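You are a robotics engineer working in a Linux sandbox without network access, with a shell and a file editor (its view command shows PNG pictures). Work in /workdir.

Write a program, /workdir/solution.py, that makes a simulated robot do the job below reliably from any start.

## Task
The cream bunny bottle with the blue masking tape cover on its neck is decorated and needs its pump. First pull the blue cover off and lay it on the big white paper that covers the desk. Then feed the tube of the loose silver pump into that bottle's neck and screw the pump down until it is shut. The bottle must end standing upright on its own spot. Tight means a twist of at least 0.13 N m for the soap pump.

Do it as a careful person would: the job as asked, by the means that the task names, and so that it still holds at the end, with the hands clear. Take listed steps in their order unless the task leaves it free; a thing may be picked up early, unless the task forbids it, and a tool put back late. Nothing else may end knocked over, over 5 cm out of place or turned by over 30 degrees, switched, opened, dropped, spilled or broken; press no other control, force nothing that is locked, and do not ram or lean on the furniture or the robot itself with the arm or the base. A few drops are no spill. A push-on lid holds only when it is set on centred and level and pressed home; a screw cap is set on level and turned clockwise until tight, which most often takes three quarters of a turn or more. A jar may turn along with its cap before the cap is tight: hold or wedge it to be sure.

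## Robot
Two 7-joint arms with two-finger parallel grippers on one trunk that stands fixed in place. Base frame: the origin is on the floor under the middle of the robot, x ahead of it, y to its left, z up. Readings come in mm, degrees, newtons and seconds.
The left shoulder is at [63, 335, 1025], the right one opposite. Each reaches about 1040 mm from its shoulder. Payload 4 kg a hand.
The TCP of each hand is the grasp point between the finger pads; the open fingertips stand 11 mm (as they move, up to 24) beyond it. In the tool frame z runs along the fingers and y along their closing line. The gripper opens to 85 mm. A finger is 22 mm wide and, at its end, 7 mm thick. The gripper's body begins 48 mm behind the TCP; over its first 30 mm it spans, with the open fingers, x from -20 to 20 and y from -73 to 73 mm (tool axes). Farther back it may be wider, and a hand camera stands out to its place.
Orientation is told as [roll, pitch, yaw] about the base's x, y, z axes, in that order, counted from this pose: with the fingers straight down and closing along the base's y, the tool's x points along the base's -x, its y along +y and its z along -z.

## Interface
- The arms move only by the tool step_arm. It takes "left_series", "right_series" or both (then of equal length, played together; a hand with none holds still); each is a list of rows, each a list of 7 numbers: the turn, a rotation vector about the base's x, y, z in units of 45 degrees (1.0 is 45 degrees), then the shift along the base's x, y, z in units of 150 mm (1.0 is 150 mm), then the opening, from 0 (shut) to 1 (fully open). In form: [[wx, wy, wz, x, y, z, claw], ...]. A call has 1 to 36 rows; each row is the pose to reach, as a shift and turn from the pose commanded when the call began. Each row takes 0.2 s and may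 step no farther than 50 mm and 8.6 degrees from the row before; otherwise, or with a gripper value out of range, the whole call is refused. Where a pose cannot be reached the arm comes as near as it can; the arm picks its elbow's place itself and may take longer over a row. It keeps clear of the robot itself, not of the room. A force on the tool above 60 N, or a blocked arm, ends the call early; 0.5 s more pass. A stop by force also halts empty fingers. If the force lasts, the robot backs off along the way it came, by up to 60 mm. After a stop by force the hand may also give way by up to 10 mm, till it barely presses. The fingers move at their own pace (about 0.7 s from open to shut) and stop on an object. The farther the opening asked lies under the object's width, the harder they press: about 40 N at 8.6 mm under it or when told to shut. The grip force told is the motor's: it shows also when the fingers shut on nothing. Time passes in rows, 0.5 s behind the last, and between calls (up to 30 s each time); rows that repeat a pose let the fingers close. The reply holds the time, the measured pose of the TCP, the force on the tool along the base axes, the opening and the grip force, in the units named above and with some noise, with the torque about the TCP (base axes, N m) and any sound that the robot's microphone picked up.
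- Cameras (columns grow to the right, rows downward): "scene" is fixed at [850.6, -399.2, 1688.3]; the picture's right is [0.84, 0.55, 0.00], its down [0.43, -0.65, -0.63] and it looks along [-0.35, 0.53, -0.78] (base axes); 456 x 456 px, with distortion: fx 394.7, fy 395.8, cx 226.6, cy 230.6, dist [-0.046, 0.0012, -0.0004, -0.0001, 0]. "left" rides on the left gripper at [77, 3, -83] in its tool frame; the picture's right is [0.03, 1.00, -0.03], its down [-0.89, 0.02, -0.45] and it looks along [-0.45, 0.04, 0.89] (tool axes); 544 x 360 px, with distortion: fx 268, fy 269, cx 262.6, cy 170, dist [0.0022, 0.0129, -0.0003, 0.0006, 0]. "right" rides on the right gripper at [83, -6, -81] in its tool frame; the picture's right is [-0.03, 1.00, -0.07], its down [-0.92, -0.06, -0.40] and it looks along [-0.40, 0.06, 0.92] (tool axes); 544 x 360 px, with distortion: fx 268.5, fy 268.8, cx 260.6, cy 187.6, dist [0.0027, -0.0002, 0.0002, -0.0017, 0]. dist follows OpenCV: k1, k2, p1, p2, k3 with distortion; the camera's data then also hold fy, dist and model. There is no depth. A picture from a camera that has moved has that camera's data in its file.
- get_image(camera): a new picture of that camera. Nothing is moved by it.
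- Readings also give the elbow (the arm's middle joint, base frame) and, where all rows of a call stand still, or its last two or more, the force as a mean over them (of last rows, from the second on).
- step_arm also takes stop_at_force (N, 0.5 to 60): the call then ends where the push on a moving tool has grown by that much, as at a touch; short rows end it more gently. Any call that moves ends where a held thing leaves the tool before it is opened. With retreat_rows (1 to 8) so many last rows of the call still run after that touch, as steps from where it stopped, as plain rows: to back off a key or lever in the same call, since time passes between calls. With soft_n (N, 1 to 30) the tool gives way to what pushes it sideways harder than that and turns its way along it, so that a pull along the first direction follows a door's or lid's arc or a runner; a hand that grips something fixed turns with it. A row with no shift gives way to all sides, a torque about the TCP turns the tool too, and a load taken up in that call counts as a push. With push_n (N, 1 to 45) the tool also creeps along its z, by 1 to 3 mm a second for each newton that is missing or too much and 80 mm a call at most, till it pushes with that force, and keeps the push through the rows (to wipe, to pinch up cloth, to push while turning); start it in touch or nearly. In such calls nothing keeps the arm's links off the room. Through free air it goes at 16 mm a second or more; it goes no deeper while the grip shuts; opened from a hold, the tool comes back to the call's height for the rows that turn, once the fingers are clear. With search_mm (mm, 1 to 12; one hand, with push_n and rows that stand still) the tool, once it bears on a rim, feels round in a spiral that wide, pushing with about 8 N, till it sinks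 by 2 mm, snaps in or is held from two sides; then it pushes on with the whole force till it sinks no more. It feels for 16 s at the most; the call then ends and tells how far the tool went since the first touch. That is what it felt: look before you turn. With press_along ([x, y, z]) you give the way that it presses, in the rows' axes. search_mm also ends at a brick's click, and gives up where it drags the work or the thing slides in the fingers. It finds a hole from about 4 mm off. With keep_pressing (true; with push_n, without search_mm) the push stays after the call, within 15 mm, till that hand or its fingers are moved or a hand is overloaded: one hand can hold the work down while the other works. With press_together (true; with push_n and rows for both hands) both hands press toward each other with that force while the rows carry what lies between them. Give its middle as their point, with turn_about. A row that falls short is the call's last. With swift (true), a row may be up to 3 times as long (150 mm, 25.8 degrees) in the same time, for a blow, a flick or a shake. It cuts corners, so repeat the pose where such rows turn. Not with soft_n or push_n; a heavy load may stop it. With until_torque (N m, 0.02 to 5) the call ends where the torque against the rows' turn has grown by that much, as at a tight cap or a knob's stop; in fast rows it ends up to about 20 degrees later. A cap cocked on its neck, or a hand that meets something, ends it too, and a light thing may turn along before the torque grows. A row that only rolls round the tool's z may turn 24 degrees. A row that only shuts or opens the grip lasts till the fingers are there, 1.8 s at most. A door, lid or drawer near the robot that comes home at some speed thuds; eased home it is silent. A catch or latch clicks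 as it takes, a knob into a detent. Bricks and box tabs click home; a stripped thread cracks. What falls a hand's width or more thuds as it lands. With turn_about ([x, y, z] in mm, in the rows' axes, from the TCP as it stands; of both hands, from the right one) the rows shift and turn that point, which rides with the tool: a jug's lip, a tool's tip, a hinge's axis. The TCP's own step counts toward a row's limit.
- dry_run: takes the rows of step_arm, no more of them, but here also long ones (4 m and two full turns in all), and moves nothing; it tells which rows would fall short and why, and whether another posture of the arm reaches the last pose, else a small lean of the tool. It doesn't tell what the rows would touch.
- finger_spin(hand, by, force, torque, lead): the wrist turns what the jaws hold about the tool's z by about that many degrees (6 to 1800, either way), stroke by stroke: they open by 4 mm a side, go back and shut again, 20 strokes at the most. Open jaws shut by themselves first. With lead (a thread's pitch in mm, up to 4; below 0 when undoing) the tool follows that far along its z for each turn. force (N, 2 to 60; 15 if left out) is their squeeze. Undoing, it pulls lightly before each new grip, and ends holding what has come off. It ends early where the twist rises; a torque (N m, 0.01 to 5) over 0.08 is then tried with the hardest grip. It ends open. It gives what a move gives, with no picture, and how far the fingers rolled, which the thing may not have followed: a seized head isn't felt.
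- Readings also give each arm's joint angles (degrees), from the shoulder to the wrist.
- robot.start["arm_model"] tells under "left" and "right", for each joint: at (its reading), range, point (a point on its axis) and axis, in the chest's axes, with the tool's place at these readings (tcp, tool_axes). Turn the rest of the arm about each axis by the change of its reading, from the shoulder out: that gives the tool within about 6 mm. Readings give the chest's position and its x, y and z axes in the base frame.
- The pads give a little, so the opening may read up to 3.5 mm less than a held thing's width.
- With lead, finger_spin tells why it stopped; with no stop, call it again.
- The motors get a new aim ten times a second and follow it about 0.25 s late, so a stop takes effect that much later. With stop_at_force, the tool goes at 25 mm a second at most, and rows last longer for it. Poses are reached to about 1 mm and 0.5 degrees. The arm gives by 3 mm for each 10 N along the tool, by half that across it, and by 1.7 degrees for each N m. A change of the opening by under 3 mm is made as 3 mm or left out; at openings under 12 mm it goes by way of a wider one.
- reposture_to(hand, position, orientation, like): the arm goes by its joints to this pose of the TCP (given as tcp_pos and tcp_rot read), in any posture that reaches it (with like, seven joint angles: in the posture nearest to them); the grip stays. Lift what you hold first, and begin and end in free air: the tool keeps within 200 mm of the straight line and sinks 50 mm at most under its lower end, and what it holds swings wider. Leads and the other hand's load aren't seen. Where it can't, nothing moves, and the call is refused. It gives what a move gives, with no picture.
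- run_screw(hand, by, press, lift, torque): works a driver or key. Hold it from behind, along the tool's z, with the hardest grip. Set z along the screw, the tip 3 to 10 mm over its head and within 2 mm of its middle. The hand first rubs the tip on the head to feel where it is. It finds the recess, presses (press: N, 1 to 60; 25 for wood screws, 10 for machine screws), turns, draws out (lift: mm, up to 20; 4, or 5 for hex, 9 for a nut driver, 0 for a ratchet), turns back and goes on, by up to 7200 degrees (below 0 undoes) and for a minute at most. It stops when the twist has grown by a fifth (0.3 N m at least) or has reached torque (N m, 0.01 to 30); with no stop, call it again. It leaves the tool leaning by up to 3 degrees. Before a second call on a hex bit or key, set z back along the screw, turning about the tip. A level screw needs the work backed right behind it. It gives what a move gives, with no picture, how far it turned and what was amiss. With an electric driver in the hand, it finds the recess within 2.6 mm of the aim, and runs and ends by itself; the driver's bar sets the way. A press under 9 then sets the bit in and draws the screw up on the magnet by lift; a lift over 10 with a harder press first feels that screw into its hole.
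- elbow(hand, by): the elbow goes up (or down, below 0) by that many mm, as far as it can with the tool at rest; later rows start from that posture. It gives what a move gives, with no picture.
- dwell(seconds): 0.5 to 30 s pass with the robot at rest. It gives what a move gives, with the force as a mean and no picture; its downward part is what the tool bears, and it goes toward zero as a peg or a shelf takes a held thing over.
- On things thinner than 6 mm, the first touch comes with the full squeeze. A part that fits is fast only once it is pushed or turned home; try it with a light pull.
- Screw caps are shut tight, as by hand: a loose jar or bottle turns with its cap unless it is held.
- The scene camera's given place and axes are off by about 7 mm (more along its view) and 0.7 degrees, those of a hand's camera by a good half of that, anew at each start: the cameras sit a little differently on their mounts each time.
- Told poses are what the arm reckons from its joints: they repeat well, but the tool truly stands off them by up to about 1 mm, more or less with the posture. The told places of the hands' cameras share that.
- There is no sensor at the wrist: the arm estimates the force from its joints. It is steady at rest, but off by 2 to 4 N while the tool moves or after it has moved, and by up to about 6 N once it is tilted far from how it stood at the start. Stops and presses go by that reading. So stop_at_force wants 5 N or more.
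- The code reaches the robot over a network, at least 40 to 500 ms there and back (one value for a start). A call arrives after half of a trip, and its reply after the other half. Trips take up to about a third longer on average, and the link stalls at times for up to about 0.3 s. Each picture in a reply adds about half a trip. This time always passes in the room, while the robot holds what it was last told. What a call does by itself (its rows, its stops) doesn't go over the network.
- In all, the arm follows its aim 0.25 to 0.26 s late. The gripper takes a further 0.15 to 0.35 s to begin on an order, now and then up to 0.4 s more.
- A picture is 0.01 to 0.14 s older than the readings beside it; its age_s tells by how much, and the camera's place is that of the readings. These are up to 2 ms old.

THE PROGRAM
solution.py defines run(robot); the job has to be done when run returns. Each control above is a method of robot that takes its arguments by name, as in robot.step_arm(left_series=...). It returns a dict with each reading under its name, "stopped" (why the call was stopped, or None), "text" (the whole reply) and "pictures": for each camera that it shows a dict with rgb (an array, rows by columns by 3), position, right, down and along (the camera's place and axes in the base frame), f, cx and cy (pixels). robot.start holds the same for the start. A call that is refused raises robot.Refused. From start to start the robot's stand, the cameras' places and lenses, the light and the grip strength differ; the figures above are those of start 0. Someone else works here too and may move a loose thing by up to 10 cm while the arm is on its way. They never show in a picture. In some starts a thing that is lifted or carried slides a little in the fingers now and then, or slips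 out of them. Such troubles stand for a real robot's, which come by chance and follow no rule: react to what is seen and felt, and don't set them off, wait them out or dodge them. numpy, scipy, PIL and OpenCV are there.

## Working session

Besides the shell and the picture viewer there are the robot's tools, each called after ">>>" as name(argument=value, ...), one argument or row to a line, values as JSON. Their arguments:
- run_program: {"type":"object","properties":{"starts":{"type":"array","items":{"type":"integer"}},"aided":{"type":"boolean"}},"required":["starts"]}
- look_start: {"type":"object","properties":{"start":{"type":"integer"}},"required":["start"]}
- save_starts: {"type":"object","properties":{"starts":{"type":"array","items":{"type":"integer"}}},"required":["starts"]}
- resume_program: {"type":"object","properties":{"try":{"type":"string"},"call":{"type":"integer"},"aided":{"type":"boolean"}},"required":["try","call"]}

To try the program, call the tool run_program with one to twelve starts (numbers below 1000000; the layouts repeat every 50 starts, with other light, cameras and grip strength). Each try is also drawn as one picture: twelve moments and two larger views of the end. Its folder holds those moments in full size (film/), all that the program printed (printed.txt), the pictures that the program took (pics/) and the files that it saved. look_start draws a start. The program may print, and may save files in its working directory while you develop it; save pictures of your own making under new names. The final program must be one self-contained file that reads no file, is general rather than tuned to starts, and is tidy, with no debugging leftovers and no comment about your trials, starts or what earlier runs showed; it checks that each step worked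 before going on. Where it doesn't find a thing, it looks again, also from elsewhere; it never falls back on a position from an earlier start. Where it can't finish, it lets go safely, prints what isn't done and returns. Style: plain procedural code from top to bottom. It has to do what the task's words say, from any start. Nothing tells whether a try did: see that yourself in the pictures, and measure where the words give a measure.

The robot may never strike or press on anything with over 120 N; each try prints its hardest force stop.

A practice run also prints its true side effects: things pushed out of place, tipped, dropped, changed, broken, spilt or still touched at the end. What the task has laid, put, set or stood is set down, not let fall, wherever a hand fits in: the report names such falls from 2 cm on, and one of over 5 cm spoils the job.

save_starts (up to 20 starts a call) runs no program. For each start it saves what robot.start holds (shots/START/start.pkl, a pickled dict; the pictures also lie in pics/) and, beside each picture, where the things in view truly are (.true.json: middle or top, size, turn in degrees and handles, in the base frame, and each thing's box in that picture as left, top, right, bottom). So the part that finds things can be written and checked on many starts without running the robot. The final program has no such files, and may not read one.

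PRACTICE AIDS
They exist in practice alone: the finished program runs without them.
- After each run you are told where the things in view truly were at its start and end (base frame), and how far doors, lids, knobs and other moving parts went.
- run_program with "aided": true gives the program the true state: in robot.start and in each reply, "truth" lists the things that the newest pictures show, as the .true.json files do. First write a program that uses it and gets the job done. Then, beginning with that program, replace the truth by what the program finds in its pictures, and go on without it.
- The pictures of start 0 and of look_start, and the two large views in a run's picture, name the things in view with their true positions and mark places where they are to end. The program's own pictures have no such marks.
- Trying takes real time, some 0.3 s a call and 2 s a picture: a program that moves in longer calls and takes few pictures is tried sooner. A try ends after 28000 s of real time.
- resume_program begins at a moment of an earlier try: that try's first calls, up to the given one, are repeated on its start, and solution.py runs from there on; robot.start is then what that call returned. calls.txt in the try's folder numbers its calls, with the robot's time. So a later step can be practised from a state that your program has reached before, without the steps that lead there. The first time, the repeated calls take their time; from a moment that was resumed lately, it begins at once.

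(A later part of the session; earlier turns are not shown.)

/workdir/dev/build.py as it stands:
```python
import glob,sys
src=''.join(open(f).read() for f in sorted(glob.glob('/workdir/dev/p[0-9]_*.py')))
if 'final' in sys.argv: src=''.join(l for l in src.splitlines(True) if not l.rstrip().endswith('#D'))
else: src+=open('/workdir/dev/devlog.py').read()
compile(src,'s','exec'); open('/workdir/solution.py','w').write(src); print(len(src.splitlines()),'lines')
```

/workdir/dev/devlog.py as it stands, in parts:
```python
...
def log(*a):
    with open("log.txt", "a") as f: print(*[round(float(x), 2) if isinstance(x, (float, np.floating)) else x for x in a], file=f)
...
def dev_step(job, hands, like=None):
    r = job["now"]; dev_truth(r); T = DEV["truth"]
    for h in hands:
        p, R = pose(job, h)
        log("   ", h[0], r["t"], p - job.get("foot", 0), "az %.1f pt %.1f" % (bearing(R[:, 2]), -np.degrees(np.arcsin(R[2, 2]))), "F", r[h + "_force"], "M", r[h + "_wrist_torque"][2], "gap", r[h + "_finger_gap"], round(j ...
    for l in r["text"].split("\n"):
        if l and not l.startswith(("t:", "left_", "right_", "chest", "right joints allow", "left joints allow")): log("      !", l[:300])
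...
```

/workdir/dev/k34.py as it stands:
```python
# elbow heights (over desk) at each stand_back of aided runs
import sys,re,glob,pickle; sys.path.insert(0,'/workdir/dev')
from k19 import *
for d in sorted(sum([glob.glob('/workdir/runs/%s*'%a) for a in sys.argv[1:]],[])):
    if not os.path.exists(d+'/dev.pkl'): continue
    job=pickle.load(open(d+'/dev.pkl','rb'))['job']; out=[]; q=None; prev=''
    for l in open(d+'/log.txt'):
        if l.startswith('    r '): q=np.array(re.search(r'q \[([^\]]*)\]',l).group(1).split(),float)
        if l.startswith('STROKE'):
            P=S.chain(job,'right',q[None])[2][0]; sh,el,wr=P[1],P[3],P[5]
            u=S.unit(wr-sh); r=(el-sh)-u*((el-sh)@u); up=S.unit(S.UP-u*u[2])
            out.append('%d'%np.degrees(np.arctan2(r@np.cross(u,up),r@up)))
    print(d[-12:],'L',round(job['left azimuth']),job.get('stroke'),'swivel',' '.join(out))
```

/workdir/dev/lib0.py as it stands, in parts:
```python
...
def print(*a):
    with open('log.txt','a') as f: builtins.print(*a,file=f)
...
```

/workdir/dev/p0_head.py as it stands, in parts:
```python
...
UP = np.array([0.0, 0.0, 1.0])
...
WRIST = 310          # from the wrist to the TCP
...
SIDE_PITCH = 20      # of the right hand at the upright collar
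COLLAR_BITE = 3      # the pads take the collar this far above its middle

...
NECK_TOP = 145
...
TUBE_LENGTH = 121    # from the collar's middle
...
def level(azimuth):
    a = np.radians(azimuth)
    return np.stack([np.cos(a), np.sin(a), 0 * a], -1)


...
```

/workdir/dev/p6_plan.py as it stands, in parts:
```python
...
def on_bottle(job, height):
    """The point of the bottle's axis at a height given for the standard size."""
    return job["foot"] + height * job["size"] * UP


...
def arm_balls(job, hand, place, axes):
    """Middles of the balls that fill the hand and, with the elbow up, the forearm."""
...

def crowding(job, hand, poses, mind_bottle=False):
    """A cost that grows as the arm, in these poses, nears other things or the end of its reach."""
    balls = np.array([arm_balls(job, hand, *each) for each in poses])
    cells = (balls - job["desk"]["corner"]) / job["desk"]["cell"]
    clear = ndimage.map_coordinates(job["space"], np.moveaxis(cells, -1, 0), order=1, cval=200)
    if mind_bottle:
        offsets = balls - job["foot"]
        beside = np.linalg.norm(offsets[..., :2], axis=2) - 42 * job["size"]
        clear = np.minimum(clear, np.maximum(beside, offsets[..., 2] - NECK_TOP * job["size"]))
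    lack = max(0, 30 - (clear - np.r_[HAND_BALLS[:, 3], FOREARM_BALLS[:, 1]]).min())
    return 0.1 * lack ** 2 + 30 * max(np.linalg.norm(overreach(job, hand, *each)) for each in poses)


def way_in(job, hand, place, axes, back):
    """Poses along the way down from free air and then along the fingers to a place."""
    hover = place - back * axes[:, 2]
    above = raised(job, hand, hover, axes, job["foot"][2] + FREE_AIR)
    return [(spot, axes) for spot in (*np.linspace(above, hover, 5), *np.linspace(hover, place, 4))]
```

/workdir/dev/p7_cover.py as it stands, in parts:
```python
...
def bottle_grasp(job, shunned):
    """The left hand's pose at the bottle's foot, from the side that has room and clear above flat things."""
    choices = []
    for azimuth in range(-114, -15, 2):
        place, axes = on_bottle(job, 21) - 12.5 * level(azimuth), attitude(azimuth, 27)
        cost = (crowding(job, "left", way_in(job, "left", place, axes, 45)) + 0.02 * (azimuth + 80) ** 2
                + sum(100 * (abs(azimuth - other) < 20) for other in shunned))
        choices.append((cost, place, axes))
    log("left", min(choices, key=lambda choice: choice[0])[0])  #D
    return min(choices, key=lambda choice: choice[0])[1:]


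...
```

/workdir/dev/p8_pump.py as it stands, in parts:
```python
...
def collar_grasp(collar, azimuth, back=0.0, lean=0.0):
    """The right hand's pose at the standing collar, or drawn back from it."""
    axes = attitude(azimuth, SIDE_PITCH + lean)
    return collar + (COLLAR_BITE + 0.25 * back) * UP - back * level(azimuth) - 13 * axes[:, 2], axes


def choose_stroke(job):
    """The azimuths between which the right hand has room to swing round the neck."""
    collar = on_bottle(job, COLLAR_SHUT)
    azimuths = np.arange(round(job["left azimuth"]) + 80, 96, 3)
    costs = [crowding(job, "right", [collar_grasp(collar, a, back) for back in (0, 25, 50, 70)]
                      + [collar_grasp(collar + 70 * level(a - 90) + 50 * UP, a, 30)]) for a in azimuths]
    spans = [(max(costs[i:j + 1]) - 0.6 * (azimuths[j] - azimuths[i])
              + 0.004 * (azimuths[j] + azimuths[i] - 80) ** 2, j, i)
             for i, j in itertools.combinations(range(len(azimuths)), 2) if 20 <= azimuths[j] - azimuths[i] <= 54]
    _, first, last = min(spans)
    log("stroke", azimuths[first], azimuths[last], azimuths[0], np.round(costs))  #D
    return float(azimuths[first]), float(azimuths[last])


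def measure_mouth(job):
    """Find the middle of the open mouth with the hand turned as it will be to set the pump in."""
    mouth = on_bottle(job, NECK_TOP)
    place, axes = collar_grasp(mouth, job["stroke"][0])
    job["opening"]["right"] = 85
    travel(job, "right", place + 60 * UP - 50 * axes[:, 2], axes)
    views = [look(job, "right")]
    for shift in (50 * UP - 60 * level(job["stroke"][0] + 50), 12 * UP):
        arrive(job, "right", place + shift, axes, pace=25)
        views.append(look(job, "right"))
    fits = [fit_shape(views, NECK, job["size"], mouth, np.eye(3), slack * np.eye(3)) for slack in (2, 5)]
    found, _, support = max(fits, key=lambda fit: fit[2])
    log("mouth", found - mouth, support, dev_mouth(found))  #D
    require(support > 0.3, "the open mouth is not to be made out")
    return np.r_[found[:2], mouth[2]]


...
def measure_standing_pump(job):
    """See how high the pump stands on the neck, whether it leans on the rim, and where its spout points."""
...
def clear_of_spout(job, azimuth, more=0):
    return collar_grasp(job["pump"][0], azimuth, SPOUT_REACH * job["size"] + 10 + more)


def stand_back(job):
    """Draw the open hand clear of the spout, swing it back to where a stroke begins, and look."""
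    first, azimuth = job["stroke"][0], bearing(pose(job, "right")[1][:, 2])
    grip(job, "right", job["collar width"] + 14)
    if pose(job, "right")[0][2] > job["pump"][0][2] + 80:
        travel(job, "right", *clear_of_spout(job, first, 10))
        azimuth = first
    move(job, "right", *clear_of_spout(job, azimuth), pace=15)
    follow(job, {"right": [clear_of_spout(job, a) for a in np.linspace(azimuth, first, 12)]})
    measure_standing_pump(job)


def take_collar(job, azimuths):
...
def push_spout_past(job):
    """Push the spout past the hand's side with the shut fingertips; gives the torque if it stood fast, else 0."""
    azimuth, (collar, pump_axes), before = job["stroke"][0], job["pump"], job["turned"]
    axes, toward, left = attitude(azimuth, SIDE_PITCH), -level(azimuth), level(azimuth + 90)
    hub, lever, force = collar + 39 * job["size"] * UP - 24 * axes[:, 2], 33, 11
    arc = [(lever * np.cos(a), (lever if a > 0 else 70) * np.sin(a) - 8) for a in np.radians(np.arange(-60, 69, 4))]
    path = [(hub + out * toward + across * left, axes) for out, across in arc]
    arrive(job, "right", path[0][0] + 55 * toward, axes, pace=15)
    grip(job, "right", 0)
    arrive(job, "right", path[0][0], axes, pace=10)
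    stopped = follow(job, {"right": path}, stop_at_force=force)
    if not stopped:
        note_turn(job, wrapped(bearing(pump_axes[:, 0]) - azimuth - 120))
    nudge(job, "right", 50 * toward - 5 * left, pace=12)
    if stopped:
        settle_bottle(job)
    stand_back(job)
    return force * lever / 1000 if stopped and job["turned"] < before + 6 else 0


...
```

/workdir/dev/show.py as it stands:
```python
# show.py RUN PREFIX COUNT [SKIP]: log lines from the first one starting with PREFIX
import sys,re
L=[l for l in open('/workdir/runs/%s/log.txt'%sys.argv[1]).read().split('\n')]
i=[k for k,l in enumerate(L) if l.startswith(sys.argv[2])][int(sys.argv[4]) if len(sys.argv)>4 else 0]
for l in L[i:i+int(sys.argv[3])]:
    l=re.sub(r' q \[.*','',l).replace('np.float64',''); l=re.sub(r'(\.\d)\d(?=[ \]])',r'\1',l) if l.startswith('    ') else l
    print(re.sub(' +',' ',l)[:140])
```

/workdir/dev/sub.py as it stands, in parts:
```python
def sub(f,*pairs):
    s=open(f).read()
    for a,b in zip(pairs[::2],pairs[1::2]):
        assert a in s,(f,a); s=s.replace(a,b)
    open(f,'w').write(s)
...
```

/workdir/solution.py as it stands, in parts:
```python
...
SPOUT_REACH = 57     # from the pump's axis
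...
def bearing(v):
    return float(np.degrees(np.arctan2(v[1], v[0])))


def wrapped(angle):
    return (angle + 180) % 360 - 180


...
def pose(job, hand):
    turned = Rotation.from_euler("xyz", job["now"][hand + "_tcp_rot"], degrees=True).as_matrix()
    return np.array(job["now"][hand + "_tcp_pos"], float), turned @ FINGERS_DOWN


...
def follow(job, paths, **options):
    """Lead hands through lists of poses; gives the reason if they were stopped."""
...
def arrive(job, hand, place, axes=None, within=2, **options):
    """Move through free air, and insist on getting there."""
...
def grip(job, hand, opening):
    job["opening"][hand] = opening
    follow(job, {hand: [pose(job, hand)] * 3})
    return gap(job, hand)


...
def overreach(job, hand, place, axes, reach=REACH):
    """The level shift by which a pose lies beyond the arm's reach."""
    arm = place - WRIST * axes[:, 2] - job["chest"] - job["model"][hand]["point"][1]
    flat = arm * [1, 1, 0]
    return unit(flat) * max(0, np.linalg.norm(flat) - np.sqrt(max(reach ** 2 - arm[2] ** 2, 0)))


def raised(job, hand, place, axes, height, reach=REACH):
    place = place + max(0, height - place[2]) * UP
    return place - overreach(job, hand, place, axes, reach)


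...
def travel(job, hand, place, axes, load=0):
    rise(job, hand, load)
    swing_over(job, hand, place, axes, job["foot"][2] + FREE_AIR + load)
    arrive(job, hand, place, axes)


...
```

```bash
cd /workdir && mkdir -p dev/bak059 && cp dev/p[0-9]_*.py dev/bak059/ && cat dev/sub.py && cat > /tmp/ed.py <<'E'
import sys; sys.path.insert(0,'/workdir/dev')
from sub import sub
sub('/workdir/dev/p6_plan.py',
'''def crowding(job, hand, poses, mind_bottle=False):
    """A cost that grows as the arm, in these poses, nears other things or the end of its reach."""
    balls = np.array([arm_balls(job, hand, *each) for each in poses])
    cells = (balls - job["desk"]["corner"]) / job["desk"]["cell"]
    clear = ndimage.map_coordinates(job["space"], np.moveaxis(cells, -1, 0), order=1, cval=200)
''',
'''def clearance(job, points):
    cells = (points - job["desk"]["corner"]) / job["desk"]["cell"]
    return ndimage.map_coordinates(job["space"], np.moveaxis(cells, -1, 0), order=1, cval=200)


def keep_elbow_up(job, hand):
    """Lift the elbow, which sags from stroke to stroke, if the forearm is near something."""
    place, axes = pose(job, hand)
    log("forearm", clearance(job, np.linspace(place - WRIST * axes[:, 2], job["now"][hand + "_elbow"], 12)).min(), job["now"][hand + "_elbow"])  #D
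    if clearance(job, np.linspace(place - WRIST * axes[:, 2], job["now"][hand + "_elbow"], 12)).min() < 125:
        with contextlib.suppress(job["robot"].Refused):
            job["now"] = job["robot"].elbow(hand=hand, by=150)
            log("ELBOW", job["now"][hand + "_elbow"], pose(job, hand)[0] - place); dev_step(job, [hand])  #D


def crowding(job, hand, poses, mind_bottle=False):
    """A cost that grows as the arm, in these poses, nears other things or the end of its reach."""
    balls = np.array([arm_balls(job, hand, *each) for each in poses])
    clear = clearance(job, balls)
''')
sub('/workdir/dev/p7_cover.py',
'''    """The left hand's pose at the bottle's foot, from the side that has room and clear above flat things."""
''','''    """The left hand's pose at the bottle's foot, from a side that has room and leaves one for the right hand."""
''',
'''        cost = (crowding(job, "left", way_in(job, "left", place, axes, 45)) + 0.02 * (azimuth + 80) ** 2
''','''        feeding = collar_grasp(on_bottle(job, NECK_TOP + TUBE_LENGTH + 30), azimuth + HANDS_APART + SHORT_STROKE)
        cost = (crowding(job, "left", way_in(job, "left", place, axes, 45)) + 0.02 * (azimuth + 80) ** 2
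                + 30 * np.linalg.norm(overreach(job, "right", *feeding))
''')
sub('/workdir/dev/p0_head.py',
'''COLLAR_BITE = 3 ''','''HANDS_APART = 80     # at the least, round the bottle
SHORT_STROKE = 21    # the least swing of the right hand round the neck
COLLAR_BITE = 3 ''')
sub('/workdir/dev/p8_pump.py',
'''def choose_stroke(job):''','''def fingertip_pose(job, tip, azimuth):
    """The right hand's pose with its shut fingertips at a place, turned from azimuth as its reach demands."""
    for axes in (attitude(a, SIDE_PITCH) for a in azimuth - np.arange(25)):
        if not overreach(job, "right", tip - 24 * axes[:, 2], axes).any():
            break
    return tip - 24 * axes[:, 2], axes


def choose_stroke(job):''',
'''round(job["left azimuth"]) + 80, 96, 3)''','''round(job["left azimuth"]) + HANDS_APART, 96, 3)''',
'''             for i, j in itertools.combinations(range(len(azimuths)), 2) if 20 <= azimuths[j] - azimuths[i] <= 54]
''','''             for i, j in itertools.combinations(range(len(azimuths)), 2)
             if SHORT_STROKE <= azimuths[j] - azimuths[i] <= 54]
''',
'''    travel(job, "right", place + 60 * UP - 50 * axes[:, 2], axes)
''','''    travel(job, "right", raised(job, "right", place + 60 * UP - 50 * axes[:, 2], axes, 0), axes)
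''',
'''        arrive(job, "right", place + shift, axes, pace=25)
''','''        arrive(job, "right", raised(job, "right", place + shift, axes, 0), axes, pace=25)
''',
'''    follow(job, {"right": [clear_of_spout(job, a) for a in np.linspace(azimuth, first, 12)]})
    measure_standing_pump(job)
''','''    follow(job, {"right": [clear_of_spout(job, a) for a in np.linspace(azimuth, first, 12)]})
    keep_elbow_up(job, "right")
    measure_standing_pump(job)
''',
'''    axes, toward, left = attitude(azimuth, SIDE_PITCH), -level(azimuth), level(azimuth + 90)
    hub, lever, force = collar + 39 * job["size"] * UP - 24 * axes[:, 2], 33, 11
''','''    toward, left = -level(azimuth), level(azimuth + 90)
    hub, lever, force = collar + 39 * job["size"] * UP, 33, 11
''',
'''    path = [(hub + out * toward + across * left, axes) for out, across in arc]
    arrive(job, "right", path[0][0] + 55 * toward, axes, pace=15)
    grip(job, "right", 0)
    arrive(job, "right", path[0][0], axes, pace=10)
    stopped = follow(job, {"right": path}, stop_at_force=force)
''','''    tips = [hub + out * toward + across * left for out, across in arc]
    arrive(job, "right", *fingertip_pose(job, tips[0] + 55 * toward, azimuth), pace=15)
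    grip(job, "right", 0)
    arrive(job, "right", *fingertip_pose(job, tips[0], azimuth), pace=10)
    stopped = follow(job, {"right": [fingertip_pose(job, tip, azimuth) for tip in tips]}, stop_at_force=force)
''')
E
python3 /tmp/ed.py && python3 dev/build.py && cat >> solution.py <<'E'


_bottle_grasp = bottle_grasp
def bottle_grasp(job, shunned):
    return _bottle_grasp(job, list(shunned) + 3 * [-46, -80, -110])
E
```

```text
def sub(f,*pairs):
    s=open(f).read()
    for a,b in zip(pairs[::2],pairs[1::2]):
        assert a in s,(f,a); s=s.replace(a,b)
    open(f,'w').write(s)
def between(f,a,b,new):
    s=open(f).read(); i=s.index(a); j=s.index(b,i) if b else len(s); open(f,'w').write(s[:i]+new+s[j:])
1611 lines
```

```bash
cd /workdir; tail -4 solution.py; python3 -m py_compile solution.py && echo ok
```

```text
_bottle_grasp = bottle_grasp
def bottle_grasp(job, shunned):
    return _bottle_grasp(job, list(shunned) + 3 * [-46, -80, -110])
ok
```

>>> run_program(
  starts=[193,197,143,190,90,115],
  aided=true,
)

```text
start 193: the program ran to its end; ended at 644 s after 306 calls; force stops 0; side effects: none; picture: runs/063_start193/film.png
truly, at the start (base frame, mm): soap dispenser bottle middle [834.0, 12.0, 819.0], turned -95.0 degrees
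truly, at the end (base frame, mm): soap dispenser bottle middle [831.0, 11.0, 819.0], turned -94.0 degrees; soap pump plunger middle [840.0, 10.0, 921.0], slid to -0.0 (shut 0.0, open 12.0); soap pump middle [831.0, 11.0, 832.0], turned 84.0 degrees
truly, parts that move: soap pump plunger slides from 0 (shut) to 12 (open) mm: -0 at the start, -0 to -0 on the way, -0 at the end; butterfly box lid turns from 0 (shut) to 100 (open) degrees: -0 at the start, -0 to -0 on the way, -0 at the end
The pump is shut after 363 degrees, with 0.62 N m.
Done.

start 197: the program ran to its end; ended at 451 s after 227 calls; force stops 0; side effects: none; picture: runs/063_start197/film.png
truly, at the start (base frame, mm): soap dispenser bottle middle [836.0, 132.0, 891.0], turned -84.0 degrees; funnel middle [606.0, -291.0, 872.0], turned -27.0 degrees; soap pump plunger middle [684.0, -92.0, 826.0], slid to -0.0 (shut 0.0, open 13.0)
truly, at the end (base frame, mm): soap dispenser bottle middle [834.0, 132.0, 891.0], turned -84.0 degrees; soap pump plunger middle [843.0, 129.0, 1004.0], slid to -0.0 (shut 0.0, open 13.0); soap pump middle [834.0, 132.0, 906.0], turned 70.0 degrees
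truly, parts that move: soap pump plunger slides from 0 (shut) to 13 (open) mm: -0 at the start, -0 to -0 on the way, -0 at the end; ink pad lid turns from 0 (shut) to 180 (open) degrees: 180 at the start, 180 to 180 on the way, 180 at the end
The pump is shut after 360 degrees, with 1.47 N m.
Done.

start 143: the program ran to its end; ended at 687 s after 348 calls; force stops 0; side effects: none; picture: runs/063_start143/film.png
truly, at the start (base frame, mm): soap dispenser bottle middle [834.0, 11.0, 819.0], turned -95.0 degrees; soap pump plunger middle [658.0, -163.0, 760.0], slid to -0.0 (shut 0.0, open 12.0); funnel middle [708.0, 202.0, 803.0], turned 145.0 degrees; soap pump middle [747.0, -172.0, 760.0], turned -95.0 degrees; masking tape cover middle [834.0, 11.0, 886.0], turned -95.0 degrees; wooden gift tag middle [688.0, -558.0, 746.0], turned -35.0 degrees
truly, at the end (base frame, mm): soap dispenser bottle middle [831.0, 11.0, 819.0], turned -137.0 degrees; soap pump plunger middle [837.0, 4.0, 921.0], slid to -0.0 (shut 0.0, open 12.0); soap pump middle [831.0, 11.0, 832.0], turned 38.0 degrees; funnel middle [708.0, 202.0, 803.0], turned 145.0 degrees
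truly, parts that move: soap pump plunger slides from 0 (shut) to 12 (open) mm: -0 at the start, -0 to -0 on the way, -0 at the end; butterfly box lid turns from 0 (shut) to 100 (open) degrees: -0 at the start, -0 to -0 on the way, -0 at the end
Trying again, as the bottle has left the hand
The pump is shut after 403 degrees, with 1.01 N m.
Done.

start 190: the program ran to its end; ended at 713 s after 347 calls; force stops 0; side effects: none; picture: runs/063_start190/film.png
truly, at the start (base frame, mm): soap dispenser bottle middle [786.0, 72.0, 871.0], turned -94.0 degrees; kitchen roll middle [545.0, -320.0, 912.0], turned -35.0 degrees; glitter jar lid middle [615.0, 68.0, 913.0], turned 66.0 degrees; soap pump plunger middle [604.0, -118.0, 809.0], slid to -0.0 (shut 0.0, open 12.0); soap pump middle [699.0, -122.0, 809.0], turned -92.0 degrees; glitter jar middle [615.0, 68.0, 855.0], turned 66.0 degrees; wood stain jar lid middle [678.0, 214.0, 917.0], turned 91.0 degrees
truly, at the end (base frame, mm): soap dispenser bottle middle [781.0, 72.0, 871.0], turned -95.0 degrees; wood stain jar lid middle [673.0, 215.0, 917.0], turned 90.0 degrees; glitter jar lid middle [611.0, 70.0, 913.0], turned 67.0 degrees; kitchen roll middle [545.0, -320.0, 912.0], turned -35.0 degrees; soap pump plunger middle [789.0, 66.0, 980.0], slid to -0.0 (shut 0.0, open 12.0); wood stain jar middle [674.0, 215.0, 857.0], turned 90.0 degrees; soap pump middle [781.0, 72.0, 886.0], turned 51.0 degrees; glitter jar middle [611.0, 70.0, 855.0], turned 67.0 degrees
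truly, parts that move: soap pump plunger slides from 0 (shut) to 12 (open) mm: -0 at the start, -0 to -0 on the way, -0 at the end
The pump is shut after 362 degrees, with 1.12 N m.
Done.

start 90: the program ran to its end; ended at 875 s after 377 calls; force stops 0; side effects: none; picture: runs/063_start90/film.png
truly, at the start (base frame, mm): soap dispenser bottle middle [786.0, 72.0, 871.0], turned -94.0 degrees; kitchen roll middle [545.0, -319.0, 912.0], turned -35.0 degrees; glitter jar lid middle [616.0, 69.0, 913.0], turned 66.0 degrees; soap pump plunger middle [604.0, -116.0, 809.0], slid to -0.0 (shut 0.0, open 12.0); wood stain jar lid middle [678.0, 214.0, 917.0], turned 91.0 degrees; soap pump middle [699.0, -122.0, 809.0], turned -93.0 degrees; glitter jar middle [616.0, 69.0, 855.0], turned 66.0 degrees; wood stain jar middle [678.0, 214.0, 857.0], turned 91.0 degrees; masking tape cover middle [786.0, 72.0, 942.0], turned -94.0 degrees
truly, at the end (base frame, mm): soap dispenser bottle middle [782.0, 71.0, 871.0], turned -94.0 degrees; wood stain jar lid middle [671.0, 216.0, 917.0], turned 86.0 degrees; glitter jar lid middle [608.0, 73.0, 913.0], turned 67.0 degrees; kitchen roll middle [545.0, -319.0, 912.0], turned -35.0 degrees; soap pump plunger middle [790.0, 66.0, 980.0], slid to -0.0 (shut 0.0, open 12.0); wood stain jar middle [671.0, 216.0, 857.0], turned 86.0 degrees; soap pump middle [782.0, 71.0, 886.0], turned 57.0 degrees; glitter jar middle [608.0, 73.0, 855.0], turned 67.0 degrees
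truly, parts that move: soap pump plunger slides from 0 (shut) to 12 (open) mm: -0 at the start, -0 to -0 on the way, -0 at the end
The pump is shut after 360 degrees, with 1.74 N m.
Done.

start 115: the program ran to its end; ended at 550 s after 280 calls; force stops 0; side effects: none; picture: runs/063_start115/film.png
truly, at the start (base frame, mm): soap dispenser bottle middle [841.0, -22.0, 899.0], turned -94.0 degrees; kitchen roll middle [518.0, -371.0, 941.0], turned -152.0 degrees; masking tape cover middle [841.0, -22.0, 973.0], turned -94.0 degrees; soap pump plunger middle [648.0, -218.0, 833.0], slid to -0.0 (shut 0.0, open 13.0)
truly, at the end (base frame, mm): soap dispenser bottle middle [836.0, -22.0, 899.0], turned -96.0 degrees; kitchen roll middle [518.0, -371.0, 941.0], turned -152.0 degrees; soap pump plunger middle [842.0, -30.0, 1012.0], slid to -0.0 (shut 0.0, open 13.0); soap pump middle [836.0, -22.0, 914.0], turned 36.0 degrees
truly, parts that move: soap pump plunger slides from 0 (shut) to 13 (open) mm: -0 at the start, -0 to -0 on the way, -0 at the end
The pump is shut after 363 degrees, with 1.21 N m.
Done.
```

```bash
cd /workdir; python3 dev/k34.py 063; grep -c ELBOW runs/063*/log.txt; grep -E "^(forearm|ELBOW)" runs/063_start190/log.txt | head -8; grep -n -E "^(STROKE|CREPT|TROUBLE|OFFSET|reseated|left|mouth|standing)" runs/063_start143/log.txt | cut -c1-200 | head -50
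```

```text
063_start115 L -76 (31.0, 4.0) swivel 4 0 -2 -7 -3 -8 -7 -4 -8 -7 -8 -8
063_start143 L -26 (75.0, 54.0) swivel 9 11 12 4 7 8 10 12 14 17 18 22 25 26
063_start190 L -88 (46.0, 25.0) swivel 5 0 -2 -3 -6 -9 -4 -8 -11 -6 -9 -1 -4 -7
063_start193 L -26 (75.0, 54.0) swivel 9 11 12 13 14 16 19 22 25 27 28 31 32 33 34
063_start197 L -78 (65.0, 11.0) swivel -49 -48 -58 -68 -73 -72
/063_start90 L -88 (43.0, 22.0) swivel -6 -8 -6 -6 -8 -5 -7 -10 -7 -9 -5 -9 -4
runs/063_start115/log.txt:12
runs/063_start143/log.txt:0
runs/063_start190/log.txt:14
runs/063_start193/log.txt:0
runs/063_start197/log.txt:0
runs/063_start90/log.txt:13
forearm 80.34 [349.0, -275.9, 1326.1]
ELBOW [349.0, -275.9, 1326.1] [-0.1  0.1  0. ]
forearm 83.37 [340.9, -254.1, 1328.9]
ELBOW [340.9, -254.1, 1328.9] [-0.4 -0.2 -0.2]
forearm 81.09 [337.8, -240.0, 1328.1]
ELBOW [338.1, -238.9, 1327.0] [ 0.  -0.1 -0.5]
forearm 81.66 [338.1, -238.8, 1328.2]
ELBOW [338.1, -238.8, 1328.2] [-0.1  0.2 -0.1]
49:left 65.24
123:mouth [1.1  1.81 0.33] 0.69 | err [ 0.39  1.14 -1.37] tilt 0
183:standing [-0.92  1.81 -0.82] [-0.72  0.79] 0.66 1.19 | err [ 1.   -0.58  1.93] axis err [-0.15  0.22 -0.  ] yaw 59.0 tilt 1 h 142.6 pl -0.0 btilt 1 byaw -95.0
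184:STROKE 0 22.21 0.82
196:standing [ 0.23  1.   -1.27] [0.03 0.53] 0.65 0.64 | err [0.63 0.13 1.47] axis err [ 0.03  0.53 -0.  ] yaw 38.0 tilt 0 h 142.6 pl -0.0 btilt 0 byaw -95.0
197:STROKE 0 44.36 1.27
208:standing [ 0.4   0.29 -7.74] [ 0.54 -1.06] 0.11 24.33 | err [ 8.94 -5.15 -4.88] axis err [ 3.97 -2.78  0.12] yaw -61.0 tilt 4 h 143.5 pl -0.0 btilt 4 byaw -96.0
209:standing [-8.26  5.41 -0.48] [-2.23  1.68] 0.64 -16.37 | err [ 0.28 -0.02  2.39] axis err [ 1.2  -0.03  0.06] yaw -61.0 tilt 4 h 143.5 pl -0.0 btilt 4 byaw -96.0
210:CREPT [-7.16  7.22  0.  ] | err [ 3.29 -5.67 -1.7 ] tilt 4
217:standing [11.46 -4.85 -1.31] [ 0.54 -0.5 ] 0.56 -10.76 | err [ 0.23 -0.52  1.43] axis err [-0.03 -0.5  -0.  ] yaw -60.0 tilt 0 h 141.6 pl -0.0 btilt 0 byaw -95.0
218:STROKE 0 128.98 1.31
229:TROUBLE the bottle has left the hand
238:left 65.24
256:OFFSET [ 42. -16.   0.] 0.33 | err [-40.71  16.33  -0.7 ] tilt 0
287:standing [-1.88  0.71 -2.86] [0.29 0.38] 0.64 68.39 | err [0.42 0.04 1.88] axis err [ 0.29  0.38 -0.  ] yaw -117.0 tilt 0 h 140.6 pl -0.0 btilt 0 byaw -134.0
299:standing [-1.73  0.75 -3.23] [0.11 0.43] 0.64 -0.66 | err [0.57 0.07 1.52] axis err [ 0.11  0.43 -0.  ] yaw -137.0 tilt 0 h 140.6 pl -0.0 btilt 0 byaw -134.0
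300:STROKE 0 216.92 3.23
312:standing [-2.04  0.6  -3.41] [0.29 0.48] 0.61 0.61 | err [ 0.26 -0.07  1.33] axis err [ 0.29  0.48 -0.  ] yaw -158.0 tilt 0 h 140.6 pl -0.0 btilt 0 byaw -134.0
313:STROKE 0 238.53 3.41
325:standing [-1.72  0.29 -3.24] [0.15 0.32] 0.63 0.83 | err [ 0.57 -0.39  1.51] axis err [ 0.15  0.32 -0.  ] yaw -179.0 tilt 0 h 140.6 pl -0.0 btilt 0 byaw -134.0
326:STROKE 0 259.97 3.24
338:standing [-0.89  0.26 -3.28] [0.01 0.09] 0.63 0.05 | err [ 1.41 -0.41  1.46] axis err [ 0.01  0.09 -0.  ] yaw 160.0 tilt 0 h 140.6 pl -0.0 btilt 0 byaw -134.0
339:STROKE 0 281.39 3.28
351:standing [-1.41 -0.21 -3.49] [-0.01  0.15] 0.6 0.32 | err [ 0.89 -0.88  2.26] axis err [-0.01  0.15 -0.  ] yaw 139.0 tilt 0 h 139.6 pl -0.0 btilt 0 byaw -134.0
352:STROKE 0 302.41 3.49
364:standing [-1.12 -0.07 -4.03] [0.22 0.12] 0.63 -0.37 | err [ 0.18 -0.75  1.72] axis err [ 0.22  0.12 -0.  ] yaw 118.0 tilt 0 h 139.6 pl -0.0 btilt 0 byaw -134.0
365:STROKE 0 323.03 4.03
377:standing [-1.03  0.27 -4.69] [0.26 0.37] 0.61 1.97 | err [ 0.27 -0.41  1.05] axis err [ 0.26  0.37 -0.  ] yaw 97.0 tilt 0 h 139.6 pl -0.0 btilt 0 byaw -134.0
378:STROKE 0 346.12 4.69
390:standing [-0.86  0.21 -4.6 ] [0.09 0.17] 0.63 -1.81 | err [ 0.44 -0.46  1.15] axis err [ 0.09  0.17 -0.  ] yaw 76.0 tilt 0 h 139.6 pl -0.0 btilt 0 byaw -134.0
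391:STROKE 0 365.3 4.6
403:standing [-0.93  0.05 -4.97] [-0.05  0.3 ] 0.64 0.72 | err [1.37 0.37 0.78] axis err [-0.05  0.3  -0.  ] yaw 55.0 tilt 0 h 139.6 pl -0.0 btilt 0 byaw -134.0
404:STROKE 0 386.85 4.97
425:standing [-2.24 -0.03 -5.14] [-0.21  0.48] 0.64 -3.08 | err [ 0.05 -0.7   1.6 ] axis err [-0.21  0.48 -0.  ] yaw 39.0 tilt 0 h 138.6 pl -0.0 btilt 0 byaw -136.0
426:STROKE 0.43 403.01 5.14
442:standing [-2.56 -0.33 -4.46] [0.03 0.15] 0.63 -3.79 | err [ 0.73 -1.01  2.28] axis err [ 0.03  0.15 -0.  ] yaw 38.0 tilt 0 h 138.6 pl -0.0 btilt 0 byaw -137.0
443:STROKE 1.01 403.16 4.46
451:standing [-2.6   0.08 -4.95] [0.03 0.29] 0.61 0.17 | err [ 0.69 -0.6   1.8 ] axis err [ 0.03  0.29 -0.  ] yaw 38.0 tilt 0 h 138.6 pl -0.0 btilt 0 byaw -137.0
```

```bash
cd /workdir; python3 dev/show.py 063_start143 STROKE 34 1; echo; python3 dev/show.py 063_start193 STROKE 13 1
```

```text
STROKE 0 44.36 1.27
 r 294.8 [ 41.8 -105.5 194.3] az 70.2 pt 20.0 F [5.8, 1.7, 1.5] M 0.7 gap 46.0 45.9 0.0
 r 297.4 [ 41.7 -104.4 193.3] az 70.2 pt 20.0 F [5.8, 2.1, 2.0] M 0.7 gap 0.0 0 45.1
 r 299.2 [ 54.4 -52.1 192.3] az 67.3 pt 19.8 F [6.5, 0.7, 1.3] M 1.1 gap 0.0 0 45.3
 r 306.4 [-28.7 -25.6 193.5] az 74.7 pt 20.0 F [6.6, 0.0, 1.4] M 0.9 gap 0.0 0 45.2
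 r 308.1 [-38.2 -74.8 193.3] az 74.9 pt 19.9 F [5.4, 3.8, 2.5] M 0.6 gap 0.0 0 45.3
 r 310.0 [-37.2 -74.8 193.1] az 74.8 pt 20.0 F [4.7, 2.4, 1.7] M 0.6 gap 46.0 45.9 0.1
 r 311.2 [-19.5 -74.0 167.5] az 74.9 pt 19.9 F [5.4, 1.0, 1.7] M 0.7 gap 46.0 45.9 0.1
 r 314.3 [-19.7 -74.0 168.9] az 74.8 pt 20.0 F [4.9, 1.2, 0.5] M 0.6 gap 46.0 45.9 0.0
forearm 200.0 [457.0, -371.3, 1158.1]
 view 38 right
standing [ 0.4 0.29 -7.74] [ 0.54 -1.06] 0.11 24.33 | err [ 8.94 -5.15 -4.88] axis err [ 3.97 -2.78 0.12] yaw -61.0 tilt 4 h 143.5 pl -0.0 b
standing [-8.26 5.41 -0.48] [-2.23 1.68] 0.64 -16.37 | err [ 0.28 -0.02 2.39] axis err [ 1.2 -0.03 0.06] yaw -61.0 tilt 4 h 143.5 pl -0.0 bt
CREPT [-7.16 7.22 0. ] | err [ 3.29 -5.67 -1.7 ] tilt 4
 l 317.4 [-10.3 7.9 20.7] az -26.1 pt 27.8 F [0.1, 2.7, 2.1] M -0.3 gap 66.0 65.6 0.1
 l 319.0 [-10.3 7.9 20.6] az -26.1 pt 27.8 F [0.1, 2.8, 2.0] M -0.3 gap 70.0 70.0 0.1
 l 320.6 [-19.0 12.4 20.2] az -26.0 pt 26.7 F [0.4, 2.6, 2.0] M -0.5 gap 70.0 70.0 0.0
 l 322.5 [-18.8 12.4 20.3] az -26.1 pt 26.7 F [0.6, 2.7, 1.6] M -0.5 gap 57.6 0 56.3
 l 325.0 [-10.5 5.5 21.4] az -26.0 pt 27.2 F [0.7, 3.6, -0.1] M -0.6 gap 57.6 0 55.1
 view 39 right
standing [11.46 -4.85 -1.31] [ 0.54 -0.5 ] 0.56 -10.76 | err [ 0.23 -0.52 1.43] axis err [-0.03 -0.5 -0. ] yaw -60.0 tilt 0 h 141.6 pl -0.0 
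STROKE 0 128.98 1.31
 r 327.6 [ 50.8 -112.7 192.2] az 68.4 pt 20.1 F [6.6, 3.2, 2.9] M 0.7 gap 46.0 45.9 0.1
 r 329.4 [ 51.2 -112.8 192.8] az 68.4 pt 20.1 F [5.8, 2.6, 2.3] M 0.7 gap 0.0 0 45.6
 r 331.3 [ 63.7 -59.2 192.6] az 64.9 pt 19.9 F [6.1, 1.0, 2.2] M 0.5 gap 0.0 0 45.7
 r 339.2 [-19.5 -32.2 193.0] az 74.7 pt 20.0 F [5.6, 2.3, 1.6] M 0.7 gap 0.0 0 45.4
 ! stopped in row 33 (left hand): the held thing left the tool; the commanded pose is now the measured one
 r 340.9 [-28.0 -82.4 193.6] az 74.7 pt 20.0 F [5.4, 2.9, 1.3] M 0.7 gap 0.0 0 45.3
 l 343.2 [-10.1 5.0 22.3] az -25.8 pt 27.0 F [1.0, 2.9, 2.0] M -0.5 gap 4.0 4.0 0.1
 l 344.7 [-10.1 5.1 22.4] az -25.8 pt 27.0 F [1.3, 3.1, 1.9] M -0.5 gap 7.9 8.0 0.0
 l 345.5 [-10.2 4.9 22.3] az -25.7 pt 26.8 F [2.5, 3.3, 4.1] M -0.5 gap 7.9 8.0 0.1
 l 347.1 [-10.7 5.8 22.1] az -26.1 pt 26.9 F [2.1, 3.7, 4.2] M -0.5 gap 0.0 0 45.9
TROUBLE the bottle has left the hand
 r 349.0 [-28.1 -82.0 193.5] az 74.7 pt 20.0 F [5.4, 2.8, 1.4] M 0.8 gap 54.8 55 0.1

STROKE 0 44.09 2.2
 r 341.3 [ -0.9 -12.4 151.5] az 75.1 pt 20.3 F [1.9, -1.7, -1.6] M 0.3 gap 46.0 46.0 0.1
 r 343.1 [ -0.9 -12.6 151.7] az 75.1 pt 20.3 F [1.8, -2.4, -1.1] M 0.3 gap 32.0 26.0 20.3
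 r 345.6 [ -3.1 -12.0 151.8] az 64.7 pt 20.4 F [0.5, -4.1, 0.0] M 0.2 gap 32.0 26.0 20.3
turned 54.5 0.14 0.27 [0.5, 0.5, -1.8] 20.3
 r 348.0 [ -5.7 -10.9 151.8] az 53.9 pt 20.3 F [1.4, -2.8, -1.4] M 0.3 gap 32.0 26.0 19.8
turned 65.32 0.02 0.35 [-0.6, 1.1, -1.0] 19.8
 r 349.8 [ -5.7 -10.7 151.7] az 53.9 pt 20.3 F [1.3, -2.9, -2.0] M 0.3 gap 46.0 46.0 0.1
 r 351.7 [-44.8 -64.3 167.8] az 53.8 pt 19.8 F [2.1, -3.3, -2.3] M 0.5 gap 46.0 46.0 0.1
 r 354.9 [-19.4 -76.7 167.4] az 75.3 pt 20.3 F [2.1, -2.9, -0.8] M 0.3 gap 46.0 46.0 0.1
forearm 200.0 [456.9, -373.9, 1157.9]
 view 39 right
standing [ 2.08 -0.89 -2.45] [0.85 0.24] 0.66 -0.65 | err [-0.76 -0.93 0.11] axis err [ 0.28 0.24 -0. ] yaw 22.0 tilt 1 h 142.6 pl -0.0 btil
```

```bash
cd /workdir && cat > dev/k35.py <<'E'
# bottle shift by each spout push against the spout's angle from the hand's side
import sys,re,glob,os,numpy as np
rows=[]
for d in sorted(sum([glob.glob('/workdir/runs/%s*'%a) for a in sys.argv[1:]],[])):
    if not os.path.exists(d+'/log.txt'): continue
    first=None; last=None; pushed=False; stop=False; inscrew=False
    for l in open(d+'/log.txt'):
        if l.startswith('stroke'): first=float(l.split()[1])
        if l.startswith('    r ') and ' gap 0.0 0 ' in l or ' gap 0.1 0 ' in l: pushed=True
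        if pushed and '! stopped' in l: stop=True
        m=re.match(r'standing \[([^\]]*)\].*\| err \[([^\]]*)\].* yaw (\S+) tilt .* btilt (\S+)',l)
        if m and first is not None:
            c=np.array(m.group(1).split(),float)-np.array(m.group(2).split(),float); yaw=float(m.group(3))
            if pushed and last is not None and not stop:
                w=lambda y:(y-90-first)%360-180
                rows.append((w(last[1]),w(yaw),np.linalg.norm((c-last[0])[:2]),float(m.group(4)),d[-12:]))
            last=(c,yaw); pushed=stop=False
A=np.array([r[:4] for r in rows])
for lo,hi in ((-60,0),(0,15),(15,25),(25,35),(35,42),(42,48),(48,60)):
    k=(A[:,0]>lo)&(A[:,0]<=hi)
    if k.any(): print(lo,hi,k.sum(),'shift med %.1f max %.1f'%(np.median(A[k,2]),A[k,2].max()),'tilt max',A[k,3].max(),'end',np.percentile(A[k,1],[0,50,100]))
E
python3 dev/k35.py 03 04 05 06
```

```text
-60 0 6 shift med 0.0 max 2.1 tilt max 1.0 end [-66. -49. -46.]
0 15 22 shift med 0.0 max 1.0 tilt max 1.0 end [-71.  -68.5 -64. ]
15 25 8 shift med 0.0 max 1.6 tilt max 1.0 end [-70.  -67.5 -65. ]
25 35 5 shift med 0.0 max 1.0 tilt max 0.0 end [-68. -67. -65.]
35 42 17 shift med 0.0 max 1.6 tilt max 1.0 end [-71. -68. -63.]
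42 48 18 shift med 0.0 max 1.0 tilt max 1.0 end [-71. -66. -62.]
48 60 23 shift med 0.0 max 14.5 tilt max 8.0 end [-72. -65. -39.]
```

```bash
cd /workdir && cat >> dev/k35.py <<'E'
print([(r[4],r[0],round(r[2])) for r in rows if r[2]>2.5])
E
python3 dev/k35.py 03 04 05 06 | tail -1; cat > /tmp/ed.py <<'E'
import sys; sys.path.insert(0,'/workdir/dev')
from sub import sub
sub('/workdir/dev/p8_pump.py',
'''    hub, lever, force = collar + 39 * job["size"] * UP, 33, 11
    arc = [(lever * np.cos(a), (lever if a > 0 else 70) * np.sin(a) - 8) for a in np.radians(np.arange(-60, 69, 4))]
    tips = [hub + out * toward + across * left for out, across in arc]
''','''    hub, overlap, force = collar + 39 * job["size"] * UP - 10 * left, 15, 11
    lever = SPOUT_REACH * job["size"] - overlap
    # The fingers move along with the point they touch: first the spout's end, then its shaft.
    tips = [hub + (lever + overlap) * level(azimuth + 180 + a) - overlap * toward for a in range(56, 0, -4)]
    tips = [tips[0] - 12 * left] + tips + [hub + lever * level(azimuth + 180 - a) for a in range(0, 65, 4)]
''')
E
python3 /tmp/ed.py && python3 dev/build.py && cat >> solution.py <<'E'


_bottle_grasp = bottle_grasp
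def bottle_grasp(job, shunned):
    return _bottle_grasp(job, list(shunned) + [-46, -80, -110])
_screw_stroke = screw_stroke
def screw_stroke(job):
    first, last = job["stroke"]
    side = wrapped(bearing(job["pump"][1][:, 0]) - first - 180)
    if 52 < side < 51 + first - last and job["turned"] < 200:
        job["stroke"] = first, first - (side - 50.5)
    try:
        return _screw_stroke(job)
    finally:
        job["stroke"] = first, last
E
```

```text
[('032_start103', 51.0, 15), ('/033_start99', 49.0, 4), ('047_start105', 50.0, 3), ('053_start164', 53.0, 4), ('063_start143', 53.0, 9)]
1613 lines
```

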